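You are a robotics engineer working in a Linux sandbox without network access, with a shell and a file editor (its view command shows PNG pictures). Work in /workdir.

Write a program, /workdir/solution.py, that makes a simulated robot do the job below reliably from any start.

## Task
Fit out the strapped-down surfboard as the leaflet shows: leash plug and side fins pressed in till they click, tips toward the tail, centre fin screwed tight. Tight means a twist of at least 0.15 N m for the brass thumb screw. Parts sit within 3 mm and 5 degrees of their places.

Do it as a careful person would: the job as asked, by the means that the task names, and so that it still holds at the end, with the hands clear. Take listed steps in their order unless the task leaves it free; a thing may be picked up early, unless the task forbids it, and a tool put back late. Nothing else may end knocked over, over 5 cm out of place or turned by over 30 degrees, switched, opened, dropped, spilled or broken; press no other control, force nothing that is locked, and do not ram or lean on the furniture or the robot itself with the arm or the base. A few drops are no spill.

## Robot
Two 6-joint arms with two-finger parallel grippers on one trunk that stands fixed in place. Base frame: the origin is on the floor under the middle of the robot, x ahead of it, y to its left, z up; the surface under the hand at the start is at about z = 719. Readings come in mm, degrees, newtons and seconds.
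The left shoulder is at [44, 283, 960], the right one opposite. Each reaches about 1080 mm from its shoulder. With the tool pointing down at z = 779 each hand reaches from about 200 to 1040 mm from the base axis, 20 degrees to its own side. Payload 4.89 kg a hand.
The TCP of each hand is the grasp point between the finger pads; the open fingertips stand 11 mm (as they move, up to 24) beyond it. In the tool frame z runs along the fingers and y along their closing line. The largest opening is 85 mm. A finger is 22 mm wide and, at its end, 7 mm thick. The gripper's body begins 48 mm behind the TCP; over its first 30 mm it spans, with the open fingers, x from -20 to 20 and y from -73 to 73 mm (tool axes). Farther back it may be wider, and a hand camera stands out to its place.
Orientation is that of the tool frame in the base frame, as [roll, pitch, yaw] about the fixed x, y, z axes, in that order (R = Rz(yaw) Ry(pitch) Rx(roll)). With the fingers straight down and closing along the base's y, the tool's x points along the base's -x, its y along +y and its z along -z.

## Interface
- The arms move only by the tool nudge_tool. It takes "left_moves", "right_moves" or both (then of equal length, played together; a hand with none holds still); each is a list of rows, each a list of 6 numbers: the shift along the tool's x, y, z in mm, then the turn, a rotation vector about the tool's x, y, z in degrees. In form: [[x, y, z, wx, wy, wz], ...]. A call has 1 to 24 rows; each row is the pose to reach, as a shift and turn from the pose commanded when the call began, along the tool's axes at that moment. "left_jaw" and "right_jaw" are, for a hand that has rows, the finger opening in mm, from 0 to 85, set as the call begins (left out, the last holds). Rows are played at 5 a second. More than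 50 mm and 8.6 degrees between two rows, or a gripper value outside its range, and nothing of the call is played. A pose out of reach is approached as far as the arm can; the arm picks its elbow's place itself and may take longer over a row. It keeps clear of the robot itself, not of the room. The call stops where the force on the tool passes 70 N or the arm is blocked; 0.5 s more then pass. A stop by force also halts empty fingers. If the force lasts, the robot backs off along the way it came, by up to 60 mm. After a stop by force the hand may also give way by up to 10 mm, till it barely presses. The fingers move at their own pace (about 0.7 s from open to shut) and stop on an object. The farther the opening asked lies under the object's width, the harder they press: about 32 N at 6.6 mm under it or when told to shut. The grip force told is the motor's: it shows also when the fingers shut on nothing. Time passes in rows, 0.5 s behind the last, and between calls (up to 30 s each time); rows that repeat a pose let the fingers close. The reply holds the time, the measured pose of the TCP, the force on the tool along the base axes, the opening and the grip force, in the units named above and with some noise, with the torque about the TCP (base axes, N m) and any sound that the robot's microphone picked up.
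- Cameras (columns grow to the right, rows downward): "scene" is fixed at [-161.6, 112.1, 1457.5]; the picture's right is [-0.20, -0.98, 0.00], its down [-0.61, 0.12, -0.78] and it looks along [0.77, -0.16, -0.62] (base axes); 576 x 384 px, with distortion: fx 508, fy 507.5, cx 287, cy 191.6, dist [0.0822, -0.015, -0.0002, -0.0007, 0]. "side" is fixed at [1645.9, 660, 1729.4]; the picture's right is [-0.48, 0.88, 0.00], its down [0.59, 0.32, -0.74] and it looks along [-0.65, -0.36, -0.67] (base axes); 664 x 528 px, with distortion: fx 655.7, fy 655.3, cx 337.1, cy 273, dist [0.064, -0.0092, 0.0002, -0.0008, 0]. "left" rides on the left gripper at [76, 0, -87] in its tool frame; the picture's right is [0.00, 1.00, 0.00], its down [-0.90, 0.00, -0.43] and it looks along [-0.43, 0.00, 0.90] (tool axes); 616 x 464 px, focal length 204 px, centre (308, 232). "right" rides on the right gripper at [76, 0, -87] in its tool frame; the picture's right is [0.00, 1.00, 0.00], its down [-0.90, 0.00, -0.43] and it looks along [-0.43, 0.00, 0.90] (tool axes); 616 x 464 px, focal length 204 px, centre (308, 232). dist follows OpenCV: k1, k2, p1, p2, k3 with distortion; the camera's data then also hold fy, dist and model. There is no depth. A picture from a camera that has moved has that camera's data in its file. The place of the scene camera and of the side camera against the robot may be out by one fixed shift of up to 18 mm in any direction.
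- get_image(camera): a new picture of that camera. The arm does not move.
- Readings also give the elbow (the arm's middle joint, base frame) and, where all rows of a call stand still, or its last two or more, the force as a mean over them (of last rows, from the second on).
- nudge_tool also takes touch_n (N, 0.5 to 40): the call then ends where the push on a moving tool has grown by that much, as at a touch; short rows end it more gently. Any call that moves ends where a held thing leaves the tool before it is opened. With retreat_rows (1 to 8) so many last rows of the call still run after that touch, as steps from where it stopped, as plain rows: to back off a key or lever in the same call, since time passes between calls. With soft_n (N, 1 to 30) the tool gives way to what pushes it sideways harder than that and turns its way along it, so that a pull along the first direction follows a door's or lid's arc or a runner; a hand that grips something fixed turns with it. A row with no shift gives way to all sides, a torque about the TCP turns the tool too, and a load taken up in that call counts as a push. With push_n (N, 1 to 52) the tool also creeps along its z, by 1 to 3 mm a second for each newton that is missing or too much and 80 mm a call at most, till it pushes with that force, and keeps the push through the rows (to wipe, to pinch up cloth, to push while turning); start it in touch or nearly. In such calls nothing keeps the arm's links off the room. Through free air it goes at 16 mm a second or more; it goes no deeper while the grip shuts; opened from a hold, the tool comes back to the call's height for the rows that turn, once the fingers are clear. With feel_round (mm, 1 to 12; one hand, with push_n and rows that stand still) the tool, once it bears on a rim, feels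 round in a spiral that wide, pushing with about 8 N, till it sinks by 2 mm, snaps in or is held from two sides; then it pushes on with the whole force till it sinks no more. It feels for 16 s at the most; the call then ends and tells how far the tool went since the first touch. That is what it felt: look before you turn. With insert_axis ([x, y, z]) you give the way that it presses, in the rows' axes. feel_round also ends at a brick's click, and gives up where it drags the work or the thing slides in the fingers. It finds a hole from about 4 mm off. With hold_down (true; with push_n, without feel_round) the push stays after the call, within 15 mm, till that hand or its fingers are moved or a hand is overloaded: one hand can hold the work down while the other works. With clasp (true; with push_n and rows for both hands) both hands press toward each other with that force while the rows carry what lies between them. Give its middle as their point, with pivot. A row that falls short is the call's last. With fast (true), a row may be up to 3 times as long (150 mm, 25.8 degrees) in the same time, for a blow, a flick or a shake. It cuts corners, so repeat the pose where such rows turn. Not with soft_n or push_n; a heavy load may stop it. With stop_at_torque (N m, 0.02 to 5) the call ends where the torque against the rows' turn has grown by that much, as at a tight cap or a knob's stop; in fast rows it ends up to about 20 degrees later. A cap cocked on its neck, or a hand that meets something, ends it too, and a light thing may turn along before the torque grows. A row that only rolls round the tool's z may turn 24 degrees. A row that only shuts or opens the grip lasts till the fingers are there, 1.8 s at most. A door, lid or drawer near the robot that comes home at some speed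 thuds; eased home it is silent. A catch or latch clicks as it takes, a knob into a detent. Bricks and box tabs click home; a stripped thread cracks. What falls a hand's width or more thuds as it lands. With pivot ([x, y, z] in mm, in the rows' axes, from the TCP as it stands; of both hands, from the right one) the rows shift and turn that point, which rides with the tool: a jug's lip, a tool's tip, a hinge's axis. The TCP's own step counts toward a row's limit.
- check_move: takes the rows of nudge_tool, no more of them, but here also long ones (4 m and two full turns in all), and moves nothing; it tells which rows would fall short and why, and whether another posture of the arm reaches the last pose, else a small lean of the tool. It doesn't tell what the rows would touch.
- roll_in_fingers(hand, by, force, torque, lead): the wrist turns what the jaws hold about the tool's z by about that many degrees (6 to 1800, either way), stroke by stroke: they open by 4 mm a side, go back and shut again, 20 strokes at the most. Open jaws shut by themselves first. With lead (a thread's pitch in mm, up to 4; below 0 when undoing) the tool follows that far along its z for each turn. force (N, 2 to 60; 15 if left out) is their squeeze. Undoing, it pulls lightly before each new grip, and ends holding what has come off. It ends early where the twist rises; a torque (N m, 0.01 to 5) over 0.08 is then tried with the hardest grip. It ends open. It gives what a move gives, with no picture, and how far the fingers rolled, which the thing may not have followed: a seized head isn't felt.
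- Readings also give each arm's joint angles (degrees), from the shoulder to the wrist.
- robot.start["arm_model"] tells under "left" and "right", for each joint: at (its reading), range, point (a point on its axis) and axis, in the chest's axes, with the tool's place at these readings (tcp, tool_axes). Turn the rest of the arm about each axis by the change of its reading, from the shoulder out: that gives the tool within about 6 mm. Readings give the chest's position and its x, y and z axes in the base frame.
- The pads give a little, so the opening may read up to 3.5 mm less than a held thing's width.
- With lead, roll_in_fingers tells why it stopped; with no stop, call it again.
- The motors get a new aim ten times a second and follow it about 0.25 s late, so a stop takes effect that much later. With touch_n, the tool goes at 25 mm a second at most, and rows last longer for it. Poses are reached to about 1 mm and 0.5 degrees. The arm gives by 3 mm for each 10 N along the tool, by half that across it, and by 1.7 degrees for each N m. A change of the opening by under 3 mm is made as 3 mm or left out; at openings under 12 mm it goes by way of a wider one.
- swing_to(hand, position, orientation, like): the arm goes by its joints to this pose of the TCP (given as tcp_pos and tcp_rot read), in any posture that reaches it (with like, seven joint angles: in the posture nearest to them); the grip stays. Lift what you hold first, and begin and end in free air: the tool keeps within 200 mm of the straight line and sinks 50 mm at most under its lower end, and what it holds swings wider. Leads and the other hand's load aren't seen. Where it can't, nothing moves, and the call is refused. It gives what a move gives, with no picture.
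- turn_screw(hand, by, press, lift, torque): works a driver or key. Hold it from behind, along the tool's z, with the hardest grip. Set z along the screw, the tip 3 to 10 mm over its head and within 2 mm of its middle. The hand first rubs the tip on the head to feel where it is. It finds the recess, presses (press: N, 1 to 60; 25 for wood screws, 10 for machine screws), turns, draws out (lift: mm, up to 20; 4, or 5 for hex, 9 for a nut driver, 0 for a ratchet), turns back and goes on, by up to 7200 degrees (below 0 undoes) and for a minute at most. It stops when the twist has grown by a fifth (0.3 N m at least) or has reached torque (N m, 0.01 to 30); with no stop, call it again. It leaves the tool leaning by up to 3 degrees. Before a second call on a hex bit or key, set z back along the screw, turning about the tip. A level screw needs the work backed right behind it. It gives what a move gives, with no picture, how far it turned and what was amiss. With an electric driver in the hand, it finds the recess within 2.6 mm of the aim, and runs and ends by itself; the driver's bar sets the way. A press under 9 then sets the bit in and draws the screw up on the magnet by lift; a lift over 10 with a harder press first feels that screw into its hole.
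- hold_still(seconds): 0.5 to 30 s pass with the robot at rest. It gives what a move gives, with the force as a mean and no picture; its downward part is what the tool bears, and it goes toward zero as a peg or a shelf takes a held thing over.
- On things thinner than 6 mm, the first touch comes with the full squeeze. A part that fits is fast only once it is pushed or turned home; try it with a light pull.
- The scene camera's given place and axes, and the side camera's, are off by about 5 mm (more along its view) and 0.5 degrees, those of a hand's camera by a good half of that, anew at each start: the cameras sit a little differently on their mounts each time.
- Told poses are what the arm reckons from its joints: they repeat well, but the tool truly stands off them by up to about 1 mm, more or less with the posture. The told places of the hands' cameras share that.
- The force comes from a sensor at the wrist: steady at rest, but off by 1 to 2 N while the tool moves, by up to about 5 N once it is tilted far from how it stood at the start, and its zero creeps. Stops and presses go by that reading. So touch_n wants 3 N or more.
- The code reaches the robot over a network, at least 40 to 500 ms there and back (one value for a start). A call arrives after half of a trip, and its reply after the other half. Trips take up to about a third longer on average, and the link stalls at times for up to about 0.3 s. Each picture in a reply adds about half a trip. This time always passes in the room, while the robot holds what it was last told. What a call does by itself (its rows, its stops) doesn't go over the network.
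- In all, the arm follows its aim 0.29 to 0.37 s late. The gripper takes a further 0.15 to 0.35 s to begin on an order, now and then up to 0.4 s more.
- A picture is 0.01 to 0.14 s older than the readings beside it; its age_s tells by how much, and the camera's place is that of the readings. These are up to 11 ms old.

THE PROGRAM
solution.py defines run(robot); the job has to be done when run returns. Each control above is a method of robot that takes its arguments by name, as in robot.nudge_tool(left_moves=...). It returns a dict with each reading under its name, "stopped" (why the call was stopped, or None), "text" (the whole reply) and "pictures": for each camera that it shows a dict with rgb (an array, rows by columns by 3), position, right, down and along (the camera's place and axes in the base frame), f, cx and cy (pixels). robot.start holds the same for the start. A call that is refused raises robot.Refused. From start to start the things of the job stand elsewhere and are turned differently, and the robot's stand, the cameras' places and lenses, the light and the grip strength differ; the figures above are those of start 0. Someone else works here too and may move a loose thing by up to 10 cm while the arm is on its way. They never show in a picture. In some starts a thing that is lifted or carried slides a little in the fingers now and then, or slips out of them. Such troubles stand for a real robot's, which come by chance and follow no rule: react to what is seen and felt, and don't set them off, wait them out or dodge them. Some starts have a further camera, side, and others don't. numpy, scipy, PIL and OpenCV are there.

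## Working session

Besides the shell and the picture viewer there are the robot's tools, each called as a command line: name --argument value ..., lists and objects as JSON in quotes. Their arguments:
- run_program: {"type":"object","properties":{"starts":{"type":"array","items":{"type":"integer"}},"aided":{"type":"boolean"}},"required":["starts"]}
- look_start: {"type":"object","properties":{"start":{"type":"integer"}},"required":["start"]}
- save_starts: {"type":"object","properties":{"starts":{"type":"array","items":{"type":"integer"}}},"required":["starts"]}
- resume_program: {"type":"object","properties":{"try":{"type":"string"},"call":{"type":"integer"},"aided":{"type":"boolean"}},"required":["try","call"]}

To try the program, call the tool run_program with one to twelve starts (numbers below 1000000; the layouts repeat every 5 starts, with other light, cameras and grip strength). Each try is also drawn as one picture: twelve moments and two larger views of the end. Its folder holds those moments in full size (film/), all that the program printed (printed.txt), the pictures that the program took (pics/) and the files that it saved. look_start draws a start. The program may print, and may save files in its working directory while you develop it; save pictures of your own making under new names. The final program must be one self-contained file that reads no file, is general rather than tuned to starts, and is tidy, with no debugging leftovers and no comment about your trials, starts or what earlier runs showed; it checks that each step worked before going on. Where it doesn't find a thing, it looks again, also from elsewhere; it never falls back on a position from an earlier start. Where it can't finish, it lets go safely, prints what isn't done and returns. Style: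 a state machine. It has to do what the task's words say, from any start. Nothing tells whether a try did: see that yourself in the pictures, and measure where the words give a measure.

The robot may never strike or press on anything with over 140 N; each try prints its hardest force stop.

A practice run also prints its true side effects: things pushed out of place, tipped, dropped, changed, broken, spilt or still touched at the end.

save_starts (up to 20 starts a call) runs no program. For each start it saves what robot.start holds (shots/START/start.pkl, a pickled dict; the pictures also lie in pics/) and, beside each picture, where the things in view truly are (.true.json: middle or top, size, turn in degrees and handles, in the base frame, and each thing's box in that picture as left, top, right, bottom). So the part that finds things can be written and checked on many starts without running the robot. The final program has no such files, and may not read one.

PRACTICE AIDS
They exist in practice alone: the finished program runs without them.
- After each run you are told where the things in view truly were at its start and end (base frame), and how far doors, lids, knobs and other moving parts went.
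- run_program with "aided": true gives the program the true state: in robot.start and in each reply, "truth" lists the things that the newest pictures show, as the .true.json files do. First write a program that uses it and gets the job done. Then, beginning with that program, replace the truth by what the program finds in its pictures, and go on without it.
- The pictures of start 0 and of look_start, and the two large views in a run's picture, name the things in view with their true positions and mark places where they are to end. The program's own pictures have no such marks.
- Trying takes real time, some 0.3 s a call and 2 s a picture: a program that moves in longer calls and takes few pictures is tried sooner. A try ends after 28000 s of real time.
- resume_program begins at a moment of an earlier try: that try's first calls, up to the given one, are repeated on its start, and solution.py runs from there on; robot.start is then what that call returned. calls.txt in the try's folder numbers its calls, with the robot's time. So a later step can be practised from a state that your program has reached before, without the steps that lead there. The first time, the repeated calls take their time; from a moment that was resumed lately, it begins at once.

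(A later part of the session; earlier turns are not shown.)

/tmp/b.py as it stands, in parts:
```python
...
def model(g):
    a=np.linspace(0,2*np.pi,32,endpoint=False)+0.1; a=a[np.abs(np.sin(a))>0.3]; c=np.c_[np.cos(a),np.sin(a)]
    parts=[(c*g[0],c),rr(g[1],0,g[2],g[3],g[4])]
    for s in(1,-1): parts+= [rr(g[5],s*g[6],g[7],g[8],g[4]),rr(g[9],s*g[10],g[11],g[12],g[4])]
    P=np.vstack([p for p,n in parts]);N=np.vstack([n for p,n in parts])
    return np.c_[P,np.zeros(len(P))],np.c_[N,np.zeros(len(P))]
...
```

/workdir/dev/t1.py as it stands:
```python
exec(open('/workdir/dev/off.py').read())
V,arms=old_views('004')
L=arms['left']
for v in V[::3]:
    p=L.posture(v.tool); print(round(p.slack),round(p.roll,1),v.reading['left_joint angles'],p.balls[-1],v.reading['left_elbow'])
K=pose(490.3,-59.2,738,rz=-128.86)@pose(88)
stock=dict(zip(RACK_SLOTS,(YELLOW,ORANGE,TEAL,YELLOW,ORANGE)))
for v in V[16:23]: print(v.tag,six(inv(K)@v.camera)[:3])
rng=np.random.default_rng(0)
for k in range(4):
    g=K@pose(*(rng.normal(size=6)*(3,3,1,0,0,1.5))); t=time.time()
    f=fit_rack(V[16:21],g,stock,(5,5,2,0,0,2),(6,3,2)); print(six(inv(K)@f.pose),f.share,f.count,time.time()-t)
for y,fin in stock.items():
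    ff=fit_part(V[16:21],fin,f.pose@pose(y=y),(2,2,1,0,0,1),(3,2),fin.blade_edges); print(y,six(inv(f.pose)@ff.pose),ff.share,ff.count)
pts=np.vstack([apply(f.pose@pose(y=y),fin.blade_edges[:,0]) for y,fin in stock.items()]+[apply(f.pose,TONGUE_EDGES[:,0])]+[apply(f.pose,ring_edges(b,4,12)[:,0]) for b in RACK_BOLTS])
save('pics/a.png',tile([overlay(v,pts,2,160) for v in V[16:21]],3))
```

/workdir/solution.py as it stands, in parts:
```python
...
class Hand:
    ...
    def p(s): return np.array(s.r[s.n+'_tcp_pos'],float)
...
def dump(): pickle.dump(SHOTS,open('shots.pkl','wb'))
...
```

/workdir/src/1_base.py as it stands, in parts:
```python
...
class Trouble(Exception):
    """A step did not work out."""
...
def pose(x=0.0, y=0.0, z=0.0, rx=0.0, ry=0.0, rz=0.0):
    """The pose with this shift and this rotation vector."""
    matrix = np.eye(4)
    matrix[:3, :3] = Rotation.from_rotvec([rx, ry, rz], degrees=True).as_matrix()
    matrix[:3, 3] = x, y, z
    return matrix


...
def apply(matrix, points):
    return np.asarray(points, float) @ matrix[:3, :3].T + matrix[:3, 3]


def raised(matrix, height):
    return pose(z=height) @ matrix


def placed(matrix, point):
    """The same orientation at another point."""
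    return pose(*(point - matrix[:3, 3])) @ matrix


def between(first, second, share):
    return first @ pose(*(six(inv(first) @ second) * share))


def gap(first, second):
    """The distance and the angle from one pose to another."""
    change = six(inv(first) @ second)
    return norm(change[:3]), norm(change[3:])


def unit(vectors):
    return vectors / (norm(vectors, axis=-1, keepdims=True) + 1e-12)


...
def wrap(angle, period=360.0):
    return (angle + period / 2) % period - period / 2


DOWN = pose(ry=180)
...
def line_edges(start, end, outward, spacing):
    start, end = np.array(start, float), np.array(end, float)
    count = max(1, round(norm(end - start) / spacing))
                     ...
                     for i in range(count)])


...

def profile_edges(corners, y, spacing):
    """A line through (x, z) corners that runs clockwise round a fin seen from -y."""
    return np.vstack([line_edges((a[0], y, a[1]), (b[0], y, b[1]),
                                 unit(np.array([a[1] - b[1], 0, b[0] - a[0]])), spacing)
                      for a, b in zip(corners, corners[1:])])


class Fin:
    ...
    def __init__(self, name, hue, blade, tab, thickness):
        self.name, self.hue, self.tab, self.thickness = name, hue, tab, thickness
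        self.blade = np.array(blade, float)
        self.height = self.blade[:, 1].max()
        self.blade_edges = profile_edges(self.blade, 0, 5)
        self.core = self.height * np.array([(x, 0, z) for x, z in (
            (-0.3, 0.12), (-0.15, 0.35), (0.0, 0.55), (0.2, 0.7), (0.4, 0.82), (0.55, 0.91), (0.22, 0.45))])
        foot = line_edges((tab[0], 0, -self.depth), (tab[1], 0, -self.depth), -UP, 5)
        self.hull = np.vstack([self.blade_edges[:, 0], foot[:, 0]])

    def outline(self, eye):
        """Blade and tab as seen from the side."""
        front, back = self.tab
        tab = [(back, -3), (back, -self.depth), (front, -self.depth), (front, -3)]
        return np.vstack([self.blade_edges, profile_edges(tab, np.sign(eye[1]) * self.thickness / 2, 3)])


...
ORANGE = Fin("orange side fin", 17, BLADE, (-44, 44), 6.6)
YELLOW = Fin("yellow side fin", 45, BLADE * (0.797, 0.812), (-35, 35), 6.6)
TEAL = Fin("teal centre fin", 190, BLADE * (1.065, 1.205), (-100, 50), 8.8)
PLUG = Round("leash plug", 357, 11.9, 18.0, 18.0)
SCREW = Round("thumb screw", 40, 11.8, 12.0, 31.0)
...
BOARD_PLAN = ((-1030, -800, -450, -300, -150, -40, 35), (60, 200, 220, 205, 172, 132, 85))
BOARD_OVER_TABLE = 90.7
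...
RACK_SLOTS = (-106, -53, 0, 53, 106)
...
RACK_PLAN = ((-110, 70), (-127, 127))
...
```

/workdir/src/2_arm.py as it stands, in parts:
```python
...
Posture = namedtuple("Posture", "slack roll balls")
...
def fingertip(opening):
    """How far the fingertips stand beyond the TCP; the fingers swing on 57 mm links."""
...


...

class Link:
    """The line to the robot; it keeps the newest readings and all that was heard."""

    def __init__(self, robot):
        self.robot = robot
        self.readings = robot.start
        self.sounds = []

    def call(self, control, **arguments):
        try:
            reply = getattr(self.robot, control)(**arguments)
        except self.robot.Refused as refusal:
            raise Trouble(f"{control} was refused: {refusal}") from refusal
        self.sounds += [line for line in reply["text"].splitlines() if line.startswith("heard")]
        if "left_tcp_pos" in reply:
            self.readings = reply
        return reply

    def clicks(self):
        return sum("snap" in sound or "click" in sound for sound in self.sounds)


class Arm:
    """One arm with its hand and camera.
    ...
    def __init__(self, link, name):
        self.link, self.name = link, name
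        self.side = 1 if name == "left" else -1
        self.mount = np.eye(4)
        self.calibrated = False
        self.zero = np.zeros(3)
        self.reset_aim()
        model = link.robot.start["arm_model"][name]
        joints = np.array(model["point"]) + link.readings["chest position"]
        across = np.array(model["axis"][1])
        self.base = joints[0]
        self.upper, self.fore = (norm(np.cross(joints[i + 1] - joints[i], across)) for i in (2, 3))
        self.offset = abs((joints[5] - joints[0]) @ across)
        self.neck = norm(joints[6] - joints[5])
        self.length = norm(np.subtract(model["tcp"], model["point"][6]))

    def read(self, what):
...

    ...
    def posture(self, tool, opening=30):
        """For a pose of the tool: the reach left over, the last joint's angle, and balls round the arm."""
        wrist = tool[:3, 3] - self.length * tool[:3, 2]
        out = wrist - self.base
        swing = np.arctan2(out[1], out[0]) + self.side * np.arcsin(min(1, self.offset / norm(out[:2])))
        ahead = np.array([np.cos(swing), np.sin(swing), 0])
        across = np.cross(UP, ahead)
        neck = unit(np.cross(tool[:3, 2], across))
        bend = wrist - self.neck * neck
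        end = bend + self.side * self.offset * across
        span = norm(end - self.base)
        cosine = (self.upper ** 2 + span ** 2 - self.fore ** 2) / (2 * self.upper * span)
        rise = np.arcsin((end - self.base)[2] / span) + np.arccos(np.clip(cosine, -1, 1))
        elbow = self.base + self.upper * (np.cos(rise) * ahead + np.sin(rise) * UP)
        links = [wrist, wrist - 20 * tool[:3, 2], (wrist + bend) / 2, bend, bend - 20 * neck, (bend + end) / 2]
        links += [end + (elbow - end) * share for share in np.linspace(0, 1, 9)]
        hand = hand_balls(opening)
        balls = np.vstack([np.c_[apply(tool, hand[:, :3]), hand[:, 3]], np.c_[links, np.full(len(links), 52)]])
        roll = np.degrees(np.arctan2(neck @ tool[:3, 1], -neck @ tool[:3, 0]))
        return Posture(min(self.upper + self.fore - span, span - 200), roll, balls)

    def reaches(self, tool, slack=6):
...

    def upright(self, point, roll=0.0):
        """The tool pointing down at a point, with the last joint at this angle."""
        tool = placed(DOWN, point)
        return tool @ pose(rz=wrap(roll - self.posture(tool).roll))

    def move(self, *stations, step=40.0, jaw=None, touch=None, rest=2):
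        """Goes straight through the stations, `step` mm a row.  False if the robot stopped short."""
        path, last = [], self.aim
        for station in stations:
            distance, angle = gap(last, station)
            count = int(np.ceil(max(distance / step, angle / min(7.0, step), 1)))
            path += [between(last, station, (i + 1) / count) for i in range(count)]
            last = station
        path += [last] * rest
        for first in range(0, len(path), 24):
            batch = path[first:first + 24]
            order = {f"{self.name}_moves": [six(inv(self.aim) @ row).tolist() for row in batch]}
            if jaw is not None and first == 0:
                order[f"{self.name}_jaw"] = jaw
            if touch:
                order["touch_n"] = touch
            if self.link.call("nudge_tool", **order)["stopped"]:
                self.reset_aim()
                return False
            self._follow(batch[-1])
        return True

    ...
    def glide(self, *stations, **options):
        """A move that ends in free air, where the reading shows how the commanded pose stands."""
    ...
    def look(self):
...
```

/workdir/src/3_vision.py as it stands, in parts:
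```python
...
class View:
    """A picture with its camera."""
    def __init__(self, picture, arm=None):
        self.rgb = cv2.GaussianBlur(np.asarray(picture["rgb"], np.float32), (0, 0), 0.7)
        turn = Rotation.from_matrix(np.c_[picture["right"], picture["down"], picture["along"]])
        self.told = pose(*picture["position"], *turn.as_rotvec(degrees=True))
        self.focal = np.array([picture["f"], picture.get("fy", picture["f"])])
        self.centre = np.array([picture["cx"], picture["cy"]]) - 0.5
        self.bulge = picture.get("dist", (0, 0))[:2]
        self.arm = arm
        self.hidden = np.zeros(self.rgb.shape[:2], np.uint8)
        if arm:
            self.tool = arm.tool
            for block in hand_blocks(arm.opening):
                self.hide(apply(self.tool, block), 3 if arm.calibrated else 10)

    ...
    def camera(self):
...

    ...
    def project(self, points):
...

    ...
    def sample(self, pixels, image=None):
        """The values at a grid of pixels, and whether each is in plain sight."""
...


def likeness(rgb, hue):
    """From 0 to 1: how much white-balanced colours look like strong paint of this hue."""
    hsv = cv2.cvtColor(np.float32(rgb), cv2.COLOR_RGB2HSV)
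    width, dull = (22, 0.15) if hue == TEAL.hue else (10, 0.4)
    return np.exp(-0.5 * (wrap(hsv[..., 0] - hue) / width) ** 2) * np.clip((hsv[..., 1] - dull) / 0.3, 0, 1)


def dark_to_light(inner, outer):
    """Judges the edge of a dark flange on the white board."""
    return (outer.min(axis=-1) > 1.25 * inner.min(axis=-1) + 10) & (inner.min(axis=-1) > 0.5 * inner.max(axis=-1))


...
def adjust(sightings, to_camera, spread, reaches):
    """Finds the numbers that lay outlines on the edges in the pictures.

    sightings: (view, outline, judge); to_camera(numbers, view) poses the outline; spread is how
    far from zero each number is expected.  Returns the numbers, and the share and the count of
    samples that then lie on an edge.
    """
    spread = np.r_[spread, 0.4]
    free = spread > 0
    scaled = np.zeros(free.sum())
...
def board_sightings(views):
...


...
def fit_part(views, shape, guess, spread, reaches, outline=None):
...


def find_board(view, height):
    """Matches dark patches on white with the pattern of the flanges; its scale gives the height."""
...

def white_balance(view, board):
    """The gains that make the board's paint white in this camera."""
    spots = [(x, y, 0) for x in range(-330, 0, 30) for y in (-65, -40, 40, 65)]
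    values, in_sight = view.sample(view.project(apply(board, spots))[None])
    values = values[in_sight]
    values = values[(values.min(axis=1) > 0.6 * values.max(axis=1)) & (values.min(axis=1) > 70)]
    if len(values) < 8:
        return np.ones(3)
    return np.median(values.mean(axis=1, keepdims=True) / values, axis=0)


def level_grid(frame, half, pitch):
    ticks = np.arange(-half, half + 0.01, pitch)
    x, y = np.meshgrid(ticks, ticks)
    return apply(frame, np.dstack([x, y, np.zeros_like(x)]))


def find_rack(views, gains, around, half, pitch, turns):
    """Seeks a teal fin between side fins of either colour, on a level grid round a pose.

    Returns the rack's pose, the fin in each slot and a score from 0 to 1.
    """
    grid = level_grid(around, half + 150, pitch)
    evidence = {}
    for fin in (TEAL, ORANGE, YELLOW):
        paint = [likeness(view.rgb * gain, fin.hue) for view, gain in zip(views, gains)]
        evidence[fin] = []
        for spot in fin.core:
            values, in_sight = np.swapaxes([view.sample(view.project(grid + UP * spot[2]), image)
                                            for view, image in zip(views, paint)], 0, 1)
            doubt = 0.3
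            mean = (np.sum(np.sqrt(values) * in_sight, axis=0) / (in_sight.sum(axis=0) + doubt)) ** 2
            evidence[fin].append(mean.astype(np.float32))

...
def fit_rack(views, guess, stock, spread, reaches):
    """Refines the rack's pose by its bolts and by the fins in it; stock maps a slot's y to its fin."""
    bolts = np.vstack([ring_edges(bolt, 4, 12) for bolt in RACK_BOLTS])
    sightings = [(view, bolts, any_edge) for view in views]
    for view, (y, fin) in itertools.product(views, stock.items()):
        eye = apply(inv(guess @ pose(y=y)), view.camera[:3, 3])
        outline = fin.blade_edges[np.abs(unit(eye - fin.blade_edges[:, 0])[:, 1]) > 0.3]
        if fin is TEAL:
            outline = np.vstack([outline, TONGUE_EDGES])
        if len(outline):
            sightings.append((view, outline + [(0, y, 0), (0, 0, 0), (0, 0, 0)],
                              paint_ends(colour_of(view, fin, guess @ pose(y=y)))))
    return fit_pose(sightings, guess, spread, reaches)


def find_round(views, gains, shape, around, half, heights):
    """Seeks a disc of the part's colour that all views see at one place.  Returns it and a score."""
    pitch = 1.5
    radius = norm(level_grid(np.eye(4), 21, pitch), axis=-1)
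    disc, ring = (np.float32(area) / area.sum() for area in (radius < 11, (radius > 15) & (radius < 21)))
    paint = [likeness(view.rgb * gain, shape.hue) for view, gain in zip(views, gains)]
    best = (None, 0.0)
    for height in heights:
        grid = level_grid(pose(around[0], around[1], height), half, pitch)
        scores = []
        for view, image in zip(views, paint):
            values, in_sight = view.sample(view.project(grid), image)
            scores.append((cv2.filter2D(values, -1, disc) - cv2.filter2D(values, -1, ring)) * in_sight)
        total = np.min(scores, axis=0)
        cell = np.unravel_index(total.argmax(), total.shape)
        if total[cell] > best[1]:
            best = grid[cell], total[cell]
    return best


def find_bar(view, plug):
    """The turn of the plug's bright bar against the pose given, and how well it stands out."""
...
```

```bash
cd /workdir && python3 - <<'E'
s=open('src/2_arm.py').read()
s=s.replace('''        self.neck = norm(joints[6] - joints[5])
        self.length = norm(np.subtract(model["tcp"], model["point"][6]))
''','''        self.neck, self.length = np.abs(np.array(model["axis"][5:]) @ np.subtract(model["tcp"], model["point"][5]))
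''')
open('src/2_arm.py','w').write(s)
E
python3 dev/t1.py | head -8
```

```text
137 29.7 [10.2, 34.5, 0.0, 67.5, 102.0, 89.8, -29.6] [ 296.68  377.26 1310.5    52.  ] [296.2, 370.0, 1310.1]
202 -92.9 [3.0, 24.9, 0.0, 82.3, 107.2, 90.0, 92.9] [ 238.32  410.67 1345.77   52.  ] [238.1, 404.1, 1345.9]
222 -55.5 [5.3, 37.7, 0.0, 86.6, 124.2, 89.7, 55.5] [ 319.12  395.9  1296.11   52.  ] [318.1, 389.0, 1295.9]
66 -52.7 [2.4, 58.9, 0.0, 46.5, 105.3, 90.0, 52.7] [ 423.64  405.   1179.57   52.  ] [422.9, 397.9, 1180.0]
196 19.7 [20.4, 40.7, 0.0, 81.1, 121.8, 89.8, -19.8] [ 320.24  323.23 1281.87   52.  ] [318.0, 317.2, 1281.8]
132 -1.0 [41.3, 57.3, 0.0, 66.1, 153.6, 90.7, 1.0] [ 328.77  183.68 1189.32   52.  ] [323.9, 177.9, 1189.2]
186 -2.5 [41.7, 31.6, 0.0, 78.9, 110.4, 90.2, 2.5] [ 226.13  272.01 1322.21   52.  ] [220.9, 266.9, 1322.0]
296 -31.2 [31.1, 31.8, 0.0, 100.8, 132.5, 90.2, 31.2] [ 251.89  304.11 1321.17   52.  ] [248.1, 297.9, 1321.0]
```

View /workdir/pics/a.png

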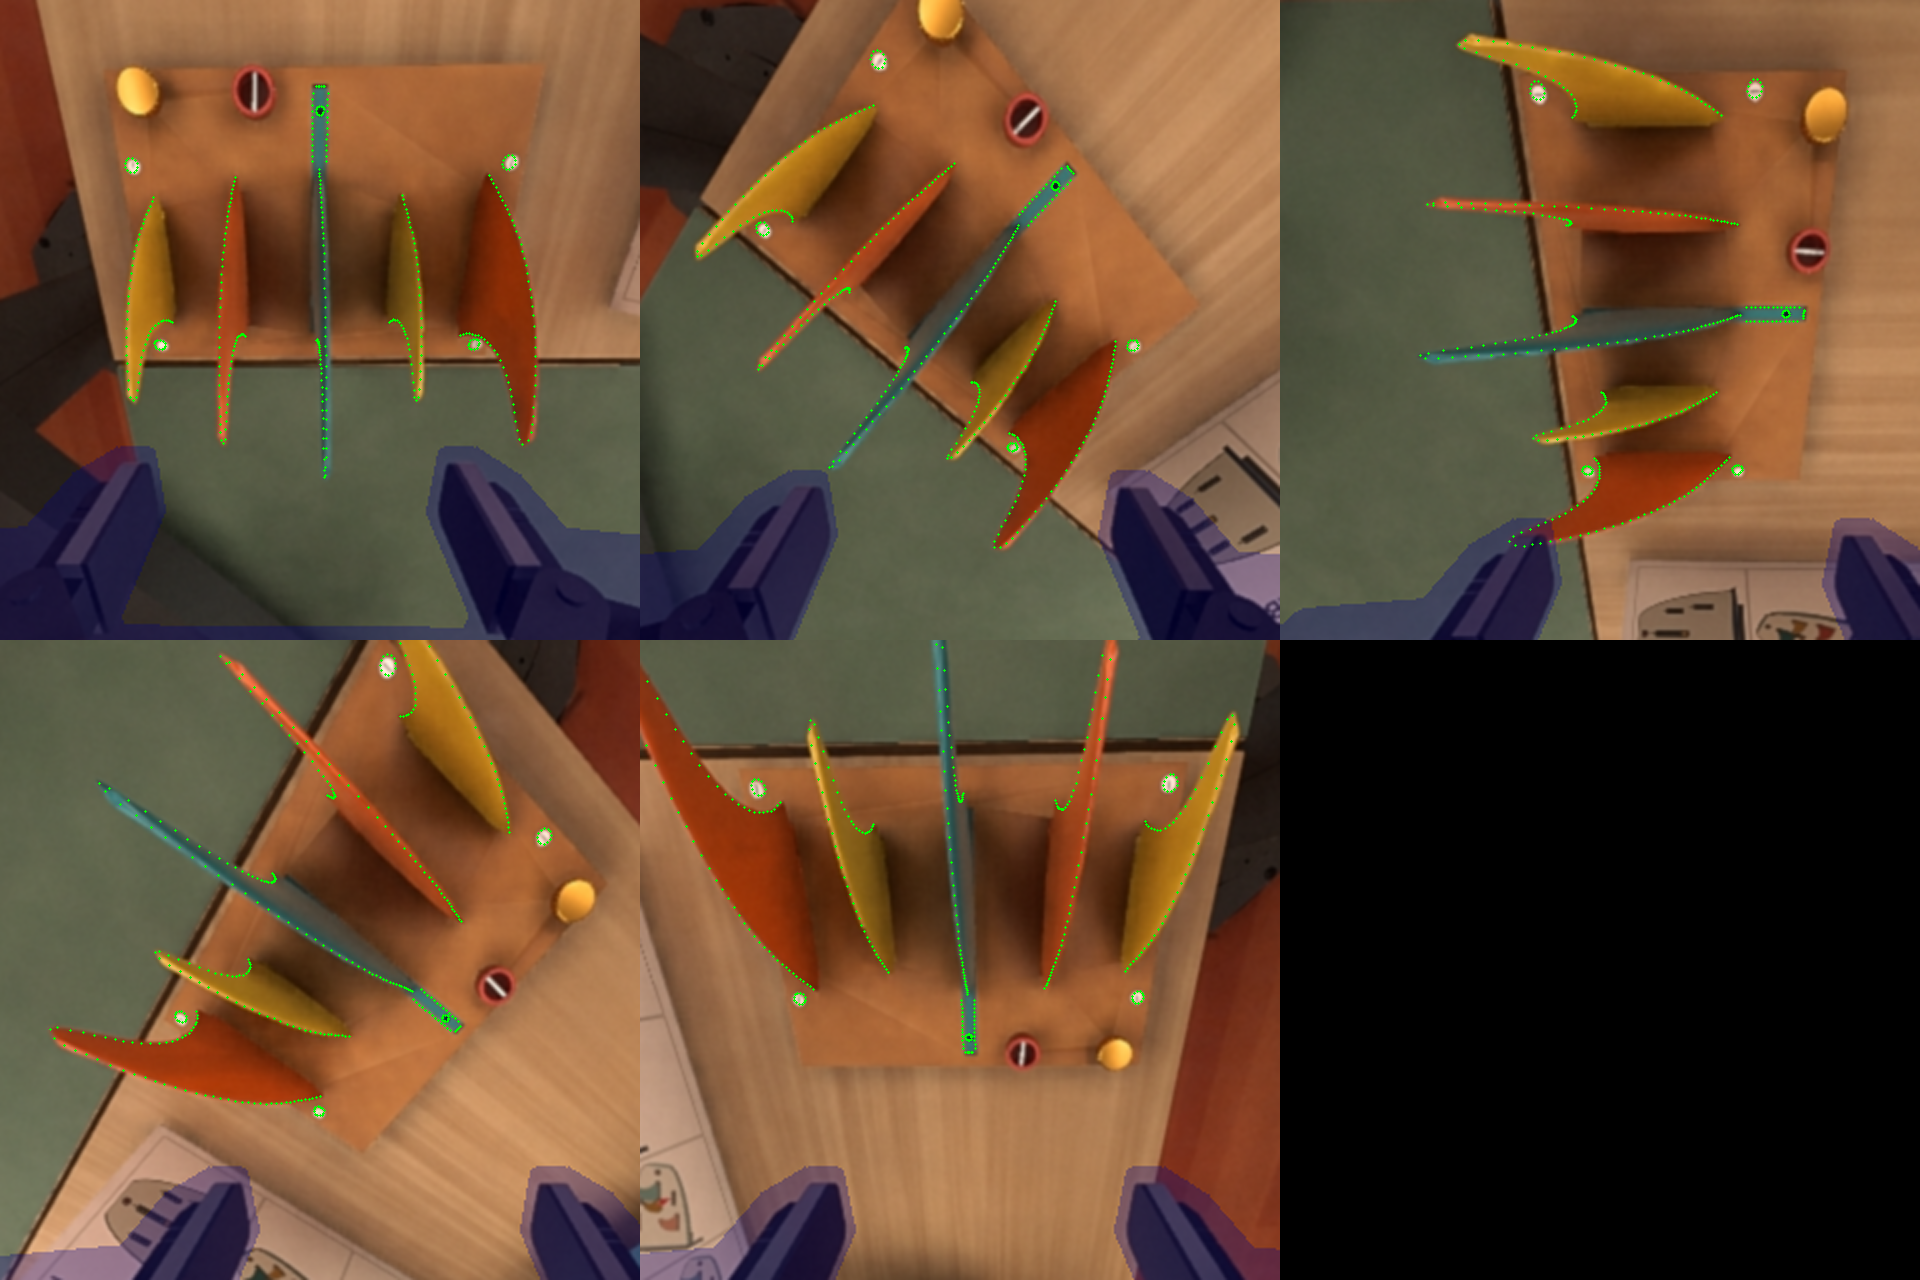

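```bash
cd /workdir && python3 - <<'E'
s=open('src/1_base.py').read()
s=s.replace('''    def outline(self, eye):
        """Blade and tab as seen from the side."""
        front, back = self.tab
        tab = [(back, -3), (back, -self.depth), (front, -self.depth), (front, -3)]
        return np.vstack([self.blade_edges, profile_edges(tab, np.sign(eye[1]) * self.thickness / 2, 3)])
''','''    def blade_outline(self, eye):
        return silhouette(self.blade_edges, 3.0, eye)

    def outline(self, eye):
        front, back = self.tab
        tab = profile_edges([(back, -3), (back, -self.depth), (front, -self.depth), (front, -3)], 3)
        return np.vstack([self.blade_outline(eye), silhouette(tab, self.thickness, eye)])
''')
s=s.replace('''def profile_edges(corners, y, spacing):
    """A line through (x, z) corners that runs clockwise round a fin seen from -y."""
    return np.vstack([line_edges((a[0], y, a[1]), (b[0], y, b[1]),
                                 unit(np.array([a[1] - b[1], 0, b[0] - a[0]])), spacing)
                      for a, b in zip(corners, corners[1:])])
''','''def profile_edges(corners, spacing):
    """A line through (x, z) corners that runs clockwise round a fin seen from -y."""
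    return np.vstack([line_edges((a[0], 0, a[1]), (b[0], 0, b[1]),
                                 unit(np.array([a[1] - b[1], 0, b[0] - a[0]])), spacing)
                      for a, b in zip(corners, corners[1:])])


def silhouette(profile, thickness, eye):
    """Moves each sample of a plate's profile to the face whose edge bounds the plate from there."""
    outline = profile.copy()
    facing = np.sum((eye - profile[:, 0]) * profile[:, 2], axis=1)
    outline[:, 0, 1] = -np.sign(facing * eye[1]) * thickness / 2
    return outline
''')
s=s.replace("profile_edges(self.blade, 0, 5)","profile_edges(self.blade, 5)")
open('src/1_base.py','w').write(s)
s=open('src/3_vision.py').read()
s=s.replace("outline = fin.blade_edges[np.abs(","outline = fin.blade_outline(eye)[np.abs(")
open('src/3_vision.py','w').write(s)
s=open('src/2_arm.py').read()
s=s.replace('''    def upright(self''','''    def within_reach(self, tool, slack=6):
        """The pose itself, or else drawn in toward the shoulder."""
        inward = unit((self.base - tool[:3, 3]) * (1, 1, 0))
        for _ in range(4):
            tool = pose(*inward * max(0, slack - self.posture(tool).slack)) @ tool
        return tool

    def upright(self''')
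s=s.replace('''        path, last = [], self.aim
        for station in stations:
            distance, angle = gap(last, station)
            count = int(np.ceil(max(distance / step, angle / min(7.0, step), 1)))
            path += [between(last, station, (i + 1) / count) for i in range(count)]
            last = station
        path += [last] * rest
''','''        path = rows_through((self.aim,) + stations, step)
        path += [path[-1] if path else self.aim] * rest
''')
s=s.replace('''class Link:''','''def rows_through(stations, step):
    """Poses `step` mm apart on straight lines from the first station through the others."""
    rows = []
    for start, end in zip(stations, stations[1:]):
        distance, angle = gap(start, end)
        count = int(np.ceil(max(distance / step, angle / min(7.0, step), 1)))
        rows += [between(start, end, (i + 1) / count) for i in range(count)]
    return rows


class Link:''')
s=s.replace("return Posture(min(self.upper + self.fore - span, span - 200), roll, balls)","return Posture(self.upper + self.fore - span, roll, balls)")
s=s.replace('''        self.calibrated = False
''','''        self.gains = np.ones(3)
        self.calibrated = False
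''')
open('src/2_arm.py','w').write(s)
E
cat > src/4_plan.py <<'E'


# ------------------------------------------------------------------------------ planning

# hold: the tool's pose in the part's frame; the hand comes and goes along its z by `run_in`.
Grip = namedtuple("Grip", "hold opening width run_in cost")


class Part:
    def __init__(self, shape, where):
        self.shape, self.pose = shape, where
        self.slot = None
        self.seat = None
        self.fitted = False


def face_grips(fin):
    """Pinches of the blade, leaning toward nose or tail, with the palm clear of the tip."""
    for lean, turn in itertools.product(range(-60, 61, 5), (0, 180)):
        hold = pose(0.1 * fin.height, 0, 0.62 * fin.height, ry=lean) @ DOWN @ pose(rz=turn)
        edge = apply(inv(hold), fin.hull)
        back = max(0, -38 - edge[np.abs(edge[:, 0]) < 35, 2].min())
        yield Grip(hold @ pose(z=-back), 28, (2.5, 9.0), 30 - edge[:, 2].min() - back, abs(lean) + turn / 3)


def edge_grips(fin):
    """Grips across the blade's chord, with the hand leaning out of the blade's plane."""
    size = fin.height / ORANGE.height
    for lean, turn in itertools.product((50, -50), (90, -90)):
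        hold = pose(15 * size, 0, 62 * size, ry=18) @ pose(rx=lean) @ DOWN @ pose(z=2, rz=turn)
        yield Grip(hold, 85, (55 * size, 73 * size), 60, 150 + 20 * (lean * turn > 0))


def round_grips(shape):
    """Grips across the head, with the fingertips well down its side."""
    for lean, turn in itertools.product((0, 10, -10, 20, -20, 30, -30), range(-180, 180, 15)):
        hold = pose(z=-0.4 * shape.head, rz=turn) @ pose(ry=lean) @ DOWN @ pose(z=4 - fingertip(24))
        yield Grip(hold, 38, (20.0, 27.0), 20, 3 * abs(lean) + abs(turn) / 6)


def grips_for(shape):
    if isinstance(shape, Fin):
        return [*face_grips(shape), *edge_grips(shape)]
    return list(round_grips(shape))


class Bench:
    """What is known of the workplace, and the ways that the arms may take through it."""

    def __init__(self, board):
        self.board = board
        self.rack = None
        self.parts = []

    @property
    def table(self):
        return self.board[2, 3] - BOARD_OVER_TABLE

    @property
    def far_side(self):
        return -np.sign(inv(self.board)[1, 3])

    def clearance(self, balls, ignore=None):
        """The least room between these balls and the table, board, leaflet, rack and parts."""
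        centres = balls[:, :3]
        x, y, z = apply(inv(self.board), centres).T
        beside = np.maximum(np.abs(y) - np.interp(x, *BOARD_PLAN), x - BOARD_PLAN[0][-1])
        before_leaflet = 185 + 0.35 * z - self.far_side * y
        rooms = [z + BOARD_OVER_TABLE, np.maximum(beside, z), np.max([before_leaflet, z - 185, -130 - x], axis=0)]
        if self.rack is not None:
            x, y, z = apply(inv(self.rack), centres).T
            rooms.append(np.max([RACK_PLAN[0][0] - x, x - RACK_PLAN[0][1], np.abs(y) - RACK_PLAN[1][1], z], axis=0))
        hulls = [apply(part.pose, part.shape.hull) for part in self.parts if part is not ignore]
        if hulls:
            rooms.append(cKDTree(np.vstack(hulls)).query(centres)[0] - 3)
        return np.min(np.min(rooms, axis=0) - balls[:, 3])

    def room(self, arm, tools, opening, part=None, held=None):
        """The least room round the arm, and round the part if it is held, at these poses."""
        balls = [arm.posture(tool, opening).balls for tool in tools]
        if held is not None:
            balls += [np.c_[apply(tool @ held, part.shape.hull), np.full(len(part.shape.hull), 3)] for tool in tools]
        return self.clearance(np.vstack(balls), part)

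    def route(self, arm, goal, opening, part=None, held=None):
        """The lowest way up, across and down to a pose that keeps clear of all that is known."""
        start = arm.aim
        rolls = [arm.posture(tool).roll for tool in (start, goal)]
        for height in max(start[2, 3], goal[2, 3]) + np.arange(0, 400, 25):
            first, last = (arm.within_reach(raised(tool, height - tool[2, 3]), 2) for tool in (start, goal))
            stations = [first, last]
            if abs(rolls[0] - rolls[1]) > 120:
                stations.insert(1, arm.upright((first + last)[:3, 3] / 2, np.mean(rolls)))
            across = [first] + [arm.within_reach(tool, 2) for tool in rows_through(stations, 28)]
            ends = rows_through([start, first], 28) + rows_through([goal, last], 28)
            if self.room(arm, across, opening, part, held) > 20 and self.room(arm, ends, opening, part, held) > 0:
                return across + [goal]
        raise Trouble(f"there is no clear way for the {arm.name} arm")

    def strain(self, arm, grip, part, where):
        """What it costs in reach and room to use a grip on a part at a pose; infinite if it can't be done."""
        tool = where @ grip.hold
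        tools = [tool, tool @ pose(z=-grip.run_in), raised(tool, 26)]
        postures = [arm.posture(tool) for tool in tools]
        slack = min(posture.slack for posture in postures)
        if slack < 2 or max(abs(posture.roll) for posture in postures) > 165:
            return np.inf
        room = self.room(arm, tools, grip.opening, part)
        return 2 * max(0, 12 - slack) + 4 * max(0, 6 - room) if room > 0 else np.inf

    def best_grip(self, arms, part, source, target):
        """The cost, arm and grip that best take a part from one pose to another."""
        best = (np.inf, None, None)
        for grip, arm in itertools.product(sorted(grips_for(part.shape), key=lambda grip: grip.cost), arms):
            cost = grip.cost
            for where in (target, source):
                if cost < best[0]:
                    cost += self.strain(arm, grip, part, where)
            if cost < best[0]:
                best = (cost, arm, grip)
        return best
E
cat > dev/t_plan.py <<'E'
exec(open('/workdir/dev/off.py').read())
for i in range(5):
    s=pickle.load(open(f'/workdir/shots/{i}/start.pkl','rb')); link=Link(types.SimpleNamespace(start=s)); arms=[Arm(link,n) for n in('left','right')]
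    T={t['name']:t for t in json.load(open(f'/workdir/shots/{i}/pics/000_scene.true.json'))['things']}; t=T['teal centre fin']
    K=pose(*t['centre'],rz=t['yaw'])@pose(8.5,0,-60); B=K@pose(-357,68,71.7)
    b=Bench(B); b.rack=K
    fins=[Part(f,K@pose(y=y)) for y,f in zip(RACK_SLOTS,(YELLOW,ORANGE,TEAL,YELLOW,ORANGE))]
    plug=Part(PLUG,K@pose(-95,-40,17)); screw=Part(SCREW,K@pose(-95,-106,18)); b.parts=fins+[plug,screw]
    print('layout',i)
    for part,seat in ((plug,pose(z=12)),(fins[2],pose(-113)),(screw,pose(-201,0,19)),(fins[1],pose(-300,135)),(fins[4],pose(-300,-135)),(fins[0],pose(-150,110)),(fins[3],pose(-150,-110))):
        t0=time.time(); c,arm,g=b.best_grip(arms,part,part.pose,B@seat)
        if arm is None:
            part.pose=B@pose(seat[0,3],-seat[1,3]); c,arm,g=b.best_grip(arms,part,part.pose,B@seat)
        if arm is None: print('  ',part.shape.name,'NONE'); continue
        arm.aim=raised(part.pose@g.hold,26); t1=time.time(); r=b.route(arm,raised(B@seat@g.hold,26),np.mean(g.width),part,inv(g.hold))
        print('  ',part.shape.name,seat[:2,3],arm.name,'cost',round(c),round(g.cost),g.hold[:3,3],g.hold[:3,2],'run',round(g.run_in),'slack',[round(arm.posture(w@g.hold).slack) for w in(part.pose,B@seat)],'roll',[round(arm.posture(w@g.hold).roll) for w in(part.pose,B@seat)],'route',len(r),round(r[0][2,3]-B[2,3]),round(t1-t0,2),round(time.time()-t1,2))
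        part.pose=B@seat
E
python3 dev/t_plan.py
```

```text
layout 0
   leash plug [0. 0.] left cost 0 0 [-0.    0.   12.68] [ 0.  0. -1.] run 20 slack [327, 196] roll [94, 114] route 13 76 0.01 0.02
   teal centre fin [-113.    0.] left cost 0 0 [13.5  0.  87.3] [ 0.  0. -1.] run 77 slack [253, 153] roll [84, 121] route 19 163 0.0 0.05
   thumb screw [-201.    0.] left cost 0 0 [-0.    0.   15.08] [ 0.  0. -1.] run 20 slack [393, 124] roll [94, 127] route 20 160 0.01 0.07
   orange side fin [-300.  135.] left cost 30 30 [25.29  0.   93.84] [-0.5   0.   -0.87] run 68 slack [248, 16] roll [69, 123] route 27 270 0.02 0.16
   orange side fin [-300. -135.] left cost 0 0 [11.2   0.   69.44] [ 0.  0. -1.] run 72 slack [155, 181] roll [85, 139] route 27 120 0.0 0.04
   yellow side fin [-150.  110.] left cost 0 0 [ 9.09  0.   56.39] [ 0.  0. -1.] run 64 slack [361, 44] roll [83, 120] route 23 232 0.0 0.12
   yellow side fin [-150. -110.] left cost 0 0 [ 9.09  0.   56.39] [ 0.  0. -1.] run 64 slack [209, 243] roll [85, 129] route 21 107 0.0 0.03
layout 1
   leash plug [0. 0.] left cost 0 0 [-0.    0.   12.68] [ 0.  0. -1.] run 20 slack [347, 216] roll [94, 115] route 13 76 0.01 0.02
   teal centre fin [-113.    0.] left cost 0 0 [13.5  0.  87.3] [ 0.  0. -1.] run 77 slack [273, 172] roll [84, 122] route 19 163 0.0 0.04
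   thumb screw [-201.    0.] left cost 0 0 [-0.    0.   15.08] [ 0.  0. -1.] run 20 slack [413, 142] roll [94, 128] route 20 160 0.01 0.07
   orange side fin [-300.  135.] left cost 21 20 [17.39  0.   86.45] [-0.34  0.   -0.94] run 72 slack [289, 17] roll [74, 124] route 27 262 0.01 0.15
   orange side fin [-300. -135.] left cost 0 0 [11.2   0.   69.44] [ 0.  0. -1.] run 72 slack [174, 197] roll [85, 141] route 27 120 0.0 0.04
   yellow side fin [-150.  110.] left cost 0 0 [ 9.09  0.   56.39] [ 0.  0. -1.] run 64 slack [380, 63] roll [83, 120] route 23 232 0.0 0.12
   yellow side fin [-150. -110.] left cost 0 0 [ 9.09  0.   56.39] [ 0.  0. -1.] run 64 slack [228, 262] roll [84, 130] route 21 107 0.0 0.03
layout 2
   leash plug [0. 0.] right cost 0 0 [-0.    0.   12.68] [ 0.  0. -1.] run 20 slack [304, 92] roll [92, 111] route 13 76 0.01 0.02
   teal centre fin [-113.    0.] right cost 5 5 [14.22  0.   91.93] [-0.09  0.   -1.  ] run 77 slack [272, 38] roll [80, 116] route 19 168 0.01 0.05
   thumb screw [-201.    0.] right cost 35 35 [ 2.99 -1.73 14.78] [-0.15  0.09 -0.98] run 20 slack [402, 18] roll [118, 152] route 20 160 0.05 0.07
   orange side fin [-300.  135.] left cost 150 150 [14.6   1.53 60.78] [-0.2   0.77 -0.61] run 60 slack [341, 75] roll [11, 12] route 12 112 0.08 0.02
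   orange side fin [-300. -135.] right cost 10 10 [11.99  0.   73.94] [-0.17  0.   -0.98] run 77 slack [170, 33] roll [80, 130] route 27 125 0.01 0.04
   yellow side fin [-150.  110.] right cost 45 45 [23.51  0.   70.8 ] [-0.71  0.   -0.71] run 68 slack [362, 17] roll [53, 112] route 23 147 0.02 0.05
   yellow side fin [-150. -110.] right cost 0 0 [ 9.09  0.   56.39] [ 0.  0. -1.] run 64 slack [224, 91] roll [83, 123] route 21 107 0.0 0.03
layout 3
   leash plug [0. 0.] right cost 0 0 [-0.    0.   12.68] [ 0.  0. -1.] run 20 slack [342, 130] roll [91, 111] route 13 76 0.01 0.02
   teal centre fin [-113.    0.] right cost 0 0 [13.5  0.  87.3] [ 0.  0. -1.] run 77 slack [309, 62] roll [80, 117] route 19 163 0.0 0.04
   thumb screw [-201.    0.] right cost 15 0 [-0.    0.   15.08] [ 0.  0. -1.] run 20 slack [407, 9] roll [91, 123] route 19 160 0.02 0.07
   orange side fin [-300.  135.] left cost 150 150 [14.6   1.53 60.78] [-0.2   0.77 -0.61] run 60 slack [306, 39] roll [11, 12] route 12 112 0.08 0.02
   orange side fin [-300. -135.] right cost 0 0 [11.2   0.   69.44] [ 0.  0. -1.] run 72 slack [205, 31] roll [82, 133] route 27 120 0.0 0.04
   yellow side fin [-150.  110.] right cost 26 25 [14.51  0.   67.99] [-0.42  0.   -0.91] run 68 slack [414, 16] roll [64, 112] route 23 144 0.01 0.05
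   yellow side fin [-150. -110.] right cost 0 0 [ 9.09  0.   56.39] [ 0.  0. -1.] run 64 slack [261, 126] roll [81, 124] route 21 107 0.01 0.03
layout 4
   leash plug [0. 0.] left cost 0 0 [-0.    0.   12.68] [ 0.  0. -1.] run 20 slack [360, 240] roll [91, 113] route 13 76 0.01 0.02
   teal centre fin [-113.    0.] left cost 0 0 [13.5  0.  87.3] [ 0.  0. -1.] run 77 slack [280, 198] roll [81, 120] route 19 163 0.0 0.05
   thumb screw [-201.    0.] left cost 0 0 [-0.    0.   15.08] [ 0.  0. -1.] run 20 slack [425, 172] roll [91, 127] route 20 160 0.01 0.07
   orange side fin [-300.  135.] left cost 10 10 [11.99  0.   73.94] [-0.17  0.   -0.98] run 77 slack [314, 26] roll [76, 125] route 27 250 0.01 0.15
   orange side fin [-300. -135.] left cost 0 0 [11.2   0.   69.44] [ 0.  0. -1.] run 72 slack [183, 229] roll [82, 140] route 27 120 0.0 0.04
   yellow side fin [-150.  110.] left cost 0 0 [ 9.09  0.   56.39] [ 0.  0. -1.] run 64 slack [385, 90] roll [79, 119] route 23 232 0.0 0.13
   yellow side fin [-150. -110.] left cost 0 0 [ 9.09  0.   56.39] [ 0.  0. -1.] run 64 slack [236, 291] roll [82, 129] route 21 107 0.0 0.03
```

```bash
cd /workdir && cat > src/5_job.py <<'E'


# ------------------------------------------------------------------------- state machine

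class State(Enum):
    SURVEY = auto()
    CALIBRATE = auto()
    STUDY_RACK = auto()
    DONE = auto()


class Job:
    def __init__(self, robot):
        self.link = Link(robot)
        self.arms = [Arm(self.link, name) for name in ("left", "right")]
        self.bench = None

    def run(self):
        state = State.SURVEY
        while state is not State.DONE:
            state = getattr(self, state.name.lower())()

    def travel(self, arm, goal, jaw=None):
        arm.glide(*self.bench.route(arm, goal, max(arm.opening, jaw or 0)), jaw=jaw)

    def park(self, arm):
        rest = arm.upright(arm.base + (390, arm.side * 180, 140))
        if gap(arm.aim, rest)[0] > 20:
            self.travel(arm, rest)

    def make_way_for(self, arm):
        self.park(self.arms[1 - self.arms.index(arm)])

    def survey(self):
        arms = {arm.name: arm for arm in self.arms}
        views = [View(picture, arms.get(name)) for name, picture in self.link.robot.start["pictures"].items()]
        fits = [fit for fit in (find_board(view, self.arms[0].base[2] - 150) for view in views) if fit]
        self.bench = bench = Bench(max(fits, key=lambda fit: fit.count).pose)
        for view in views:
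            view.balance(bench.board)
        around = bench.board @ pose(100, 0, RACK_OVER_TABLE - BOARD_OVER_TABLE)
        rack, order, score = find_rack(views, around, 450, 6, range(-180, 180, 10))
        self.stock_rack(rack, order)
        return State.CALIBRATE

    def stock_rack(self, rack, order):
        self.bench.rack = rack
        self.bench.parts = [Part(fin, rack @ pose(y=y), y) for y, fin in zip(RACK_SLOTS, order)]

    def calibrate(self):
        bench = self.bench
        for arm in sorted(self.arms, key=lambda arm: -norm(arm.base - bench.rack[:3, 3])):
            self.make_way_for(arm)
            middle = arm.within_reach(placed(DOWN, apply(bench.board, (-140, -30 * bench.far_side, 170))), 35)[:3, 3]
            high, low = (lambda roll, drop=drop: arm.upright(middle - UP * drop, roll) for drop in (0, 115))
            aslant = [low(0) @ pose(z=55, rx=lean) @ pose(z=-130) for lean in (-28, 28)]
            views = []
            for tool in (high(-50), high(120), low(120), low(30), low(-60), *aslant):
                self.travel(arm, arm.within_reach(tool, 15), jaw=85)
                views.append(arm.look())
            first = find_board(views[0], bench.board[2, 3]) or find_board(views[1], bench.board[2, 3])
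            guess = first.pose if first else bench.board
            found, share, count = adjust(
                board_sightings(views), lambda x, view: inv(view.told @ pose(*x[:6])) @ guess @ pose(*x[6:]),
                (3, 3, 4, 0.5, 0.5, 0.5, 8, 8, 8, 0.1, 0.1, 2), (14, 8, 4, 2, 2))
            arm.mount, bench.board = pose(*found[:6]), guess @ pose(*found[6:])
            arm.calibrated = True
            views[1].balance(bench.board)
            arm.gains = views[1].gains
            print(arm.name, found.round(2), share, count, six(bench.board).round(2))
        return State.STUDY_RACK

    def study_rack(self):
        bench = self.bench
        for arm in sorted(self.arms, key=lambda arm: norm(arm.base - bench.rack[:3, 3])):
            if not arm.reaches(bench.rack @ DOWN):
                continue
            self.make_way_for(arm)
            views = []
            for x, y in ((-20, -120), (-20, 0), (-20, 110)):
                tool = placed(bench.board @ DOWN, apply(placed(bench.board, bench.rack[:3, 3]), (x, y, 190)))
                self.travel(arm, arm.within_reach(tool, 15), jaw=85)
                views.append(arm.look())
            around = placed(bench.board, (*bench.rack[:2, 3], bench.table + RACK_OVER_TABLE))
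            rack, order, score = find_rack(views, around, 90, 3, range(-180, 180, 4))
            fit = fit_rack(views, rack, dict(zip(RACK_SLOTS, order)), (6, 6, 1, 0, 0, 2), (7, 4, 2))
            self.stock_rack(fit.pose, order)
            print(arm.name, 'rack', score, six(inv(rack) @ fit.pose).round(2), fit.share, fit.count, six(inv(bench.board) @ fit.pose).round(2))
            for shape in (PLUG, SCREW):
                point, score = find_round(views, shape, fit.pose[:3, 3], 220, [fit.pose[2, 3] + 17.5])
                found = fit_part(views, shape, placed(fit.pose, point), (3, 3, 1, 0, 0, 0), (4, 2))
                print(shape.name, score, found.share, found.pose[:3, 3].round(2))
                self.travel(arm, found.pose @ pose(z=50) @ DOWN, jaw=38)
                view = arm.look()
                found = fit_part([view], shape, found.pose, (3, 3, 0.3, 0, 0, 0), (4, 2))
                print(shape.name, found.share, found.pose[:3, 3].round(2), find_bar(view, found.pose))
            for tool in (pose(0, -150, 60, rx=55) @ DOWN @ pose(z=-70, rz=-90), pose(-10, -70, 110, rx=40) @ DOWN @ pose(z=-100, rz=-90)):
                try:
                    self.travel(arm, bench.rack @ tool, jaw=85)
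                    arm.look()
                except Trouble as trouble:
                    print(trouble)
        return State.DONE


def run(robot):
    Job(robot).run()
E
python3 - <<'E'
s=open('/workdir/src/3_vision.py').read()
a=s.index('def white_balance'); b=s.index('def level_grid')
s=s[:a]+s[b:]
s=s.replace('''        self.arm = arm
        self.hidden''','''        self.arm = arm
        self.gains = arm.gains if arm else np.ones(3)
        self.hidden''')
a=s.index('def likeness'); b=s.index('def dark_to_light')
s=s[:a].rstrip()+'''

    def balance(self, board):
        """Finds the gains that make the board's paint white in this camera."""
        spots = [(x, y, 0) for x in range(-330, 0, 30) for y in (-65, -40, 40, 65)]
        values, in_sight = self.sample(self.project(apply(board, spots))[None])
        values = values[in_sight]
        values = values[(values.min(axis=1) > 0.6 * values.max(axis=1)) & (values.min(axis=1) > 70)]
        if len(values) >= 8:
            self.gains = np.median(values.mean(axis=1, keepdims=True) / values, axis=0)

    def likeness(self, shape):
        """From 0 to 1: how much each pixel looks like the paint of this part."""
        hsv = cv2.cvtColor(np.float32(self.rgb * self.gains), cv2.COLOR_RGB2HSV)
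        width, dull = (22, 0.15) if shape is TEAL else (10, 0.4)
        return np.exp(-0.5 * (wrap(hsv[..., 0] - shape.hue) / width) ** 2) * np.clip((hsv[..., 1] - dull) / 0.3, 0, 1)


'''+s[b:]
s=s.replace("def find_rack(views, gains, ","def find_rack(views, ").replace("def find_round(views, gains, ","def find_round(views, ")
s=s.replace("[likeness(view.rgb * gain, fin.hue) for view, gain in zip(views, gains)]","[view.likeness(fin) for view in views]")
s=s.replace("[likeness(view.rgb * gain, shape.hue) for view, gain in zip(views, gains)]","[view.likeness(shape) for view in views]")
open('/workdir/src/3_vision.py','w').write(s)
s=open('/workdir/src/4_plan.py').read()
s=s.replace('''    def __init__(self, shape, where):
        self.shape, self.pose = shape, where
        self.slot = None
''','''    def __init__(self, shape, where, slot=None):
        self.shape, self.pose, self.slot = shape, where, slot
''')
open('/workdir/src/4_plan.py','w').write(s)
E
cat > dev/wrap.py <<'E'


# ======================= development wrapper (not part of the final program)
import pickle as _pk, traceback as _tb, re as _re
np.set_printoptions(precision=2, suppress=True, linewidth=200)
_run = run
class _Rec:
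    def __init__(s, robot):
        s._r = robot; s.start = robot.start; s.Refused = robot.Refused; s.log = []; s.truth = robot.start.get('truth'); s.n = 0
        s._keep('start', {}, robot.start)
    def _keep(s, name, kw, r):
        d = dict(r)
        d['pictures'] = {k: {**p, 'rgb': cv2.imencode('.png', np.asarray(p['rgb']))[1].tobytes()} for k, p in r.get('pictures', {}).items()}
        s.log.append((name, kw, d, _STATE[0]))
    def __getattr__(s, name):
        def f(**kw):
            s.n += 1
            try:
                r = getattr(s._r, name)(**kw)
            except s.Refused as e:
                s.log.append((name, kw, str(e), _STATE[0])); raise
            s._keep(name, kw, r)
            if name == 'get_image' and r.get('truth'): s.truth = r['truth']
            x = [l for l in r['text'].split('\n') if _re.match('heard|stopped', l)]
            if x: print('      #%d' % s.n, name, [l[:150] for l in x])
            return r
        return f
_STATE = ['']
REC = [None]
def truth_of(part):
    c = apply(part.pose, part.shape.hull.mean(axis=0))
    T = [t for t in (REC[0].truth or []) if part.shape.name in t['name']]
    return [(t['centre'], t['yaw'], t['tilt'], t['foot_top_z']) for t in T]
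def _wrap_state(name):
    f = getattr(Job, name)
    def g(self):
        _STATE[0] = name
        if name not in QUIET: print('== #%d t=%.0f %s' % (REC[0].n, self.link.readings['t'], name))
        return f(self)
    setattr(Job, name, g)
QUIET = ()
for _s in State:
    if hasattr(Job, _s.name.lower()): _wrap_state(_s.name.lower())
def run(robot):
    REC[0] = rec = _Rec(robot)
    try:
        _run(rec)
    except Exception:
        print(_tb.format_exc())
    finally:
        _pk.dump(rec.log, open('log.pkl', 'wb'))
E
cat > dev/build.sh <<'E'
#!/bin/bash
# build.sh [final | extra files]
cd /workdir
if [ "$1" = final ]; then cat src/*.py | grep -v '# DBG$' > solution.py; else cat src/*.py "$@" dev/wrap.py > solution.py; fi
python3 -c "
import ast;ast.parse(open('solution.py').read());exec(open('solution.py').read(),{})" && wc -l solution.py
E
chmod +x dev/build.sh; dev/build.sh
```

```text
968 solution.py
```

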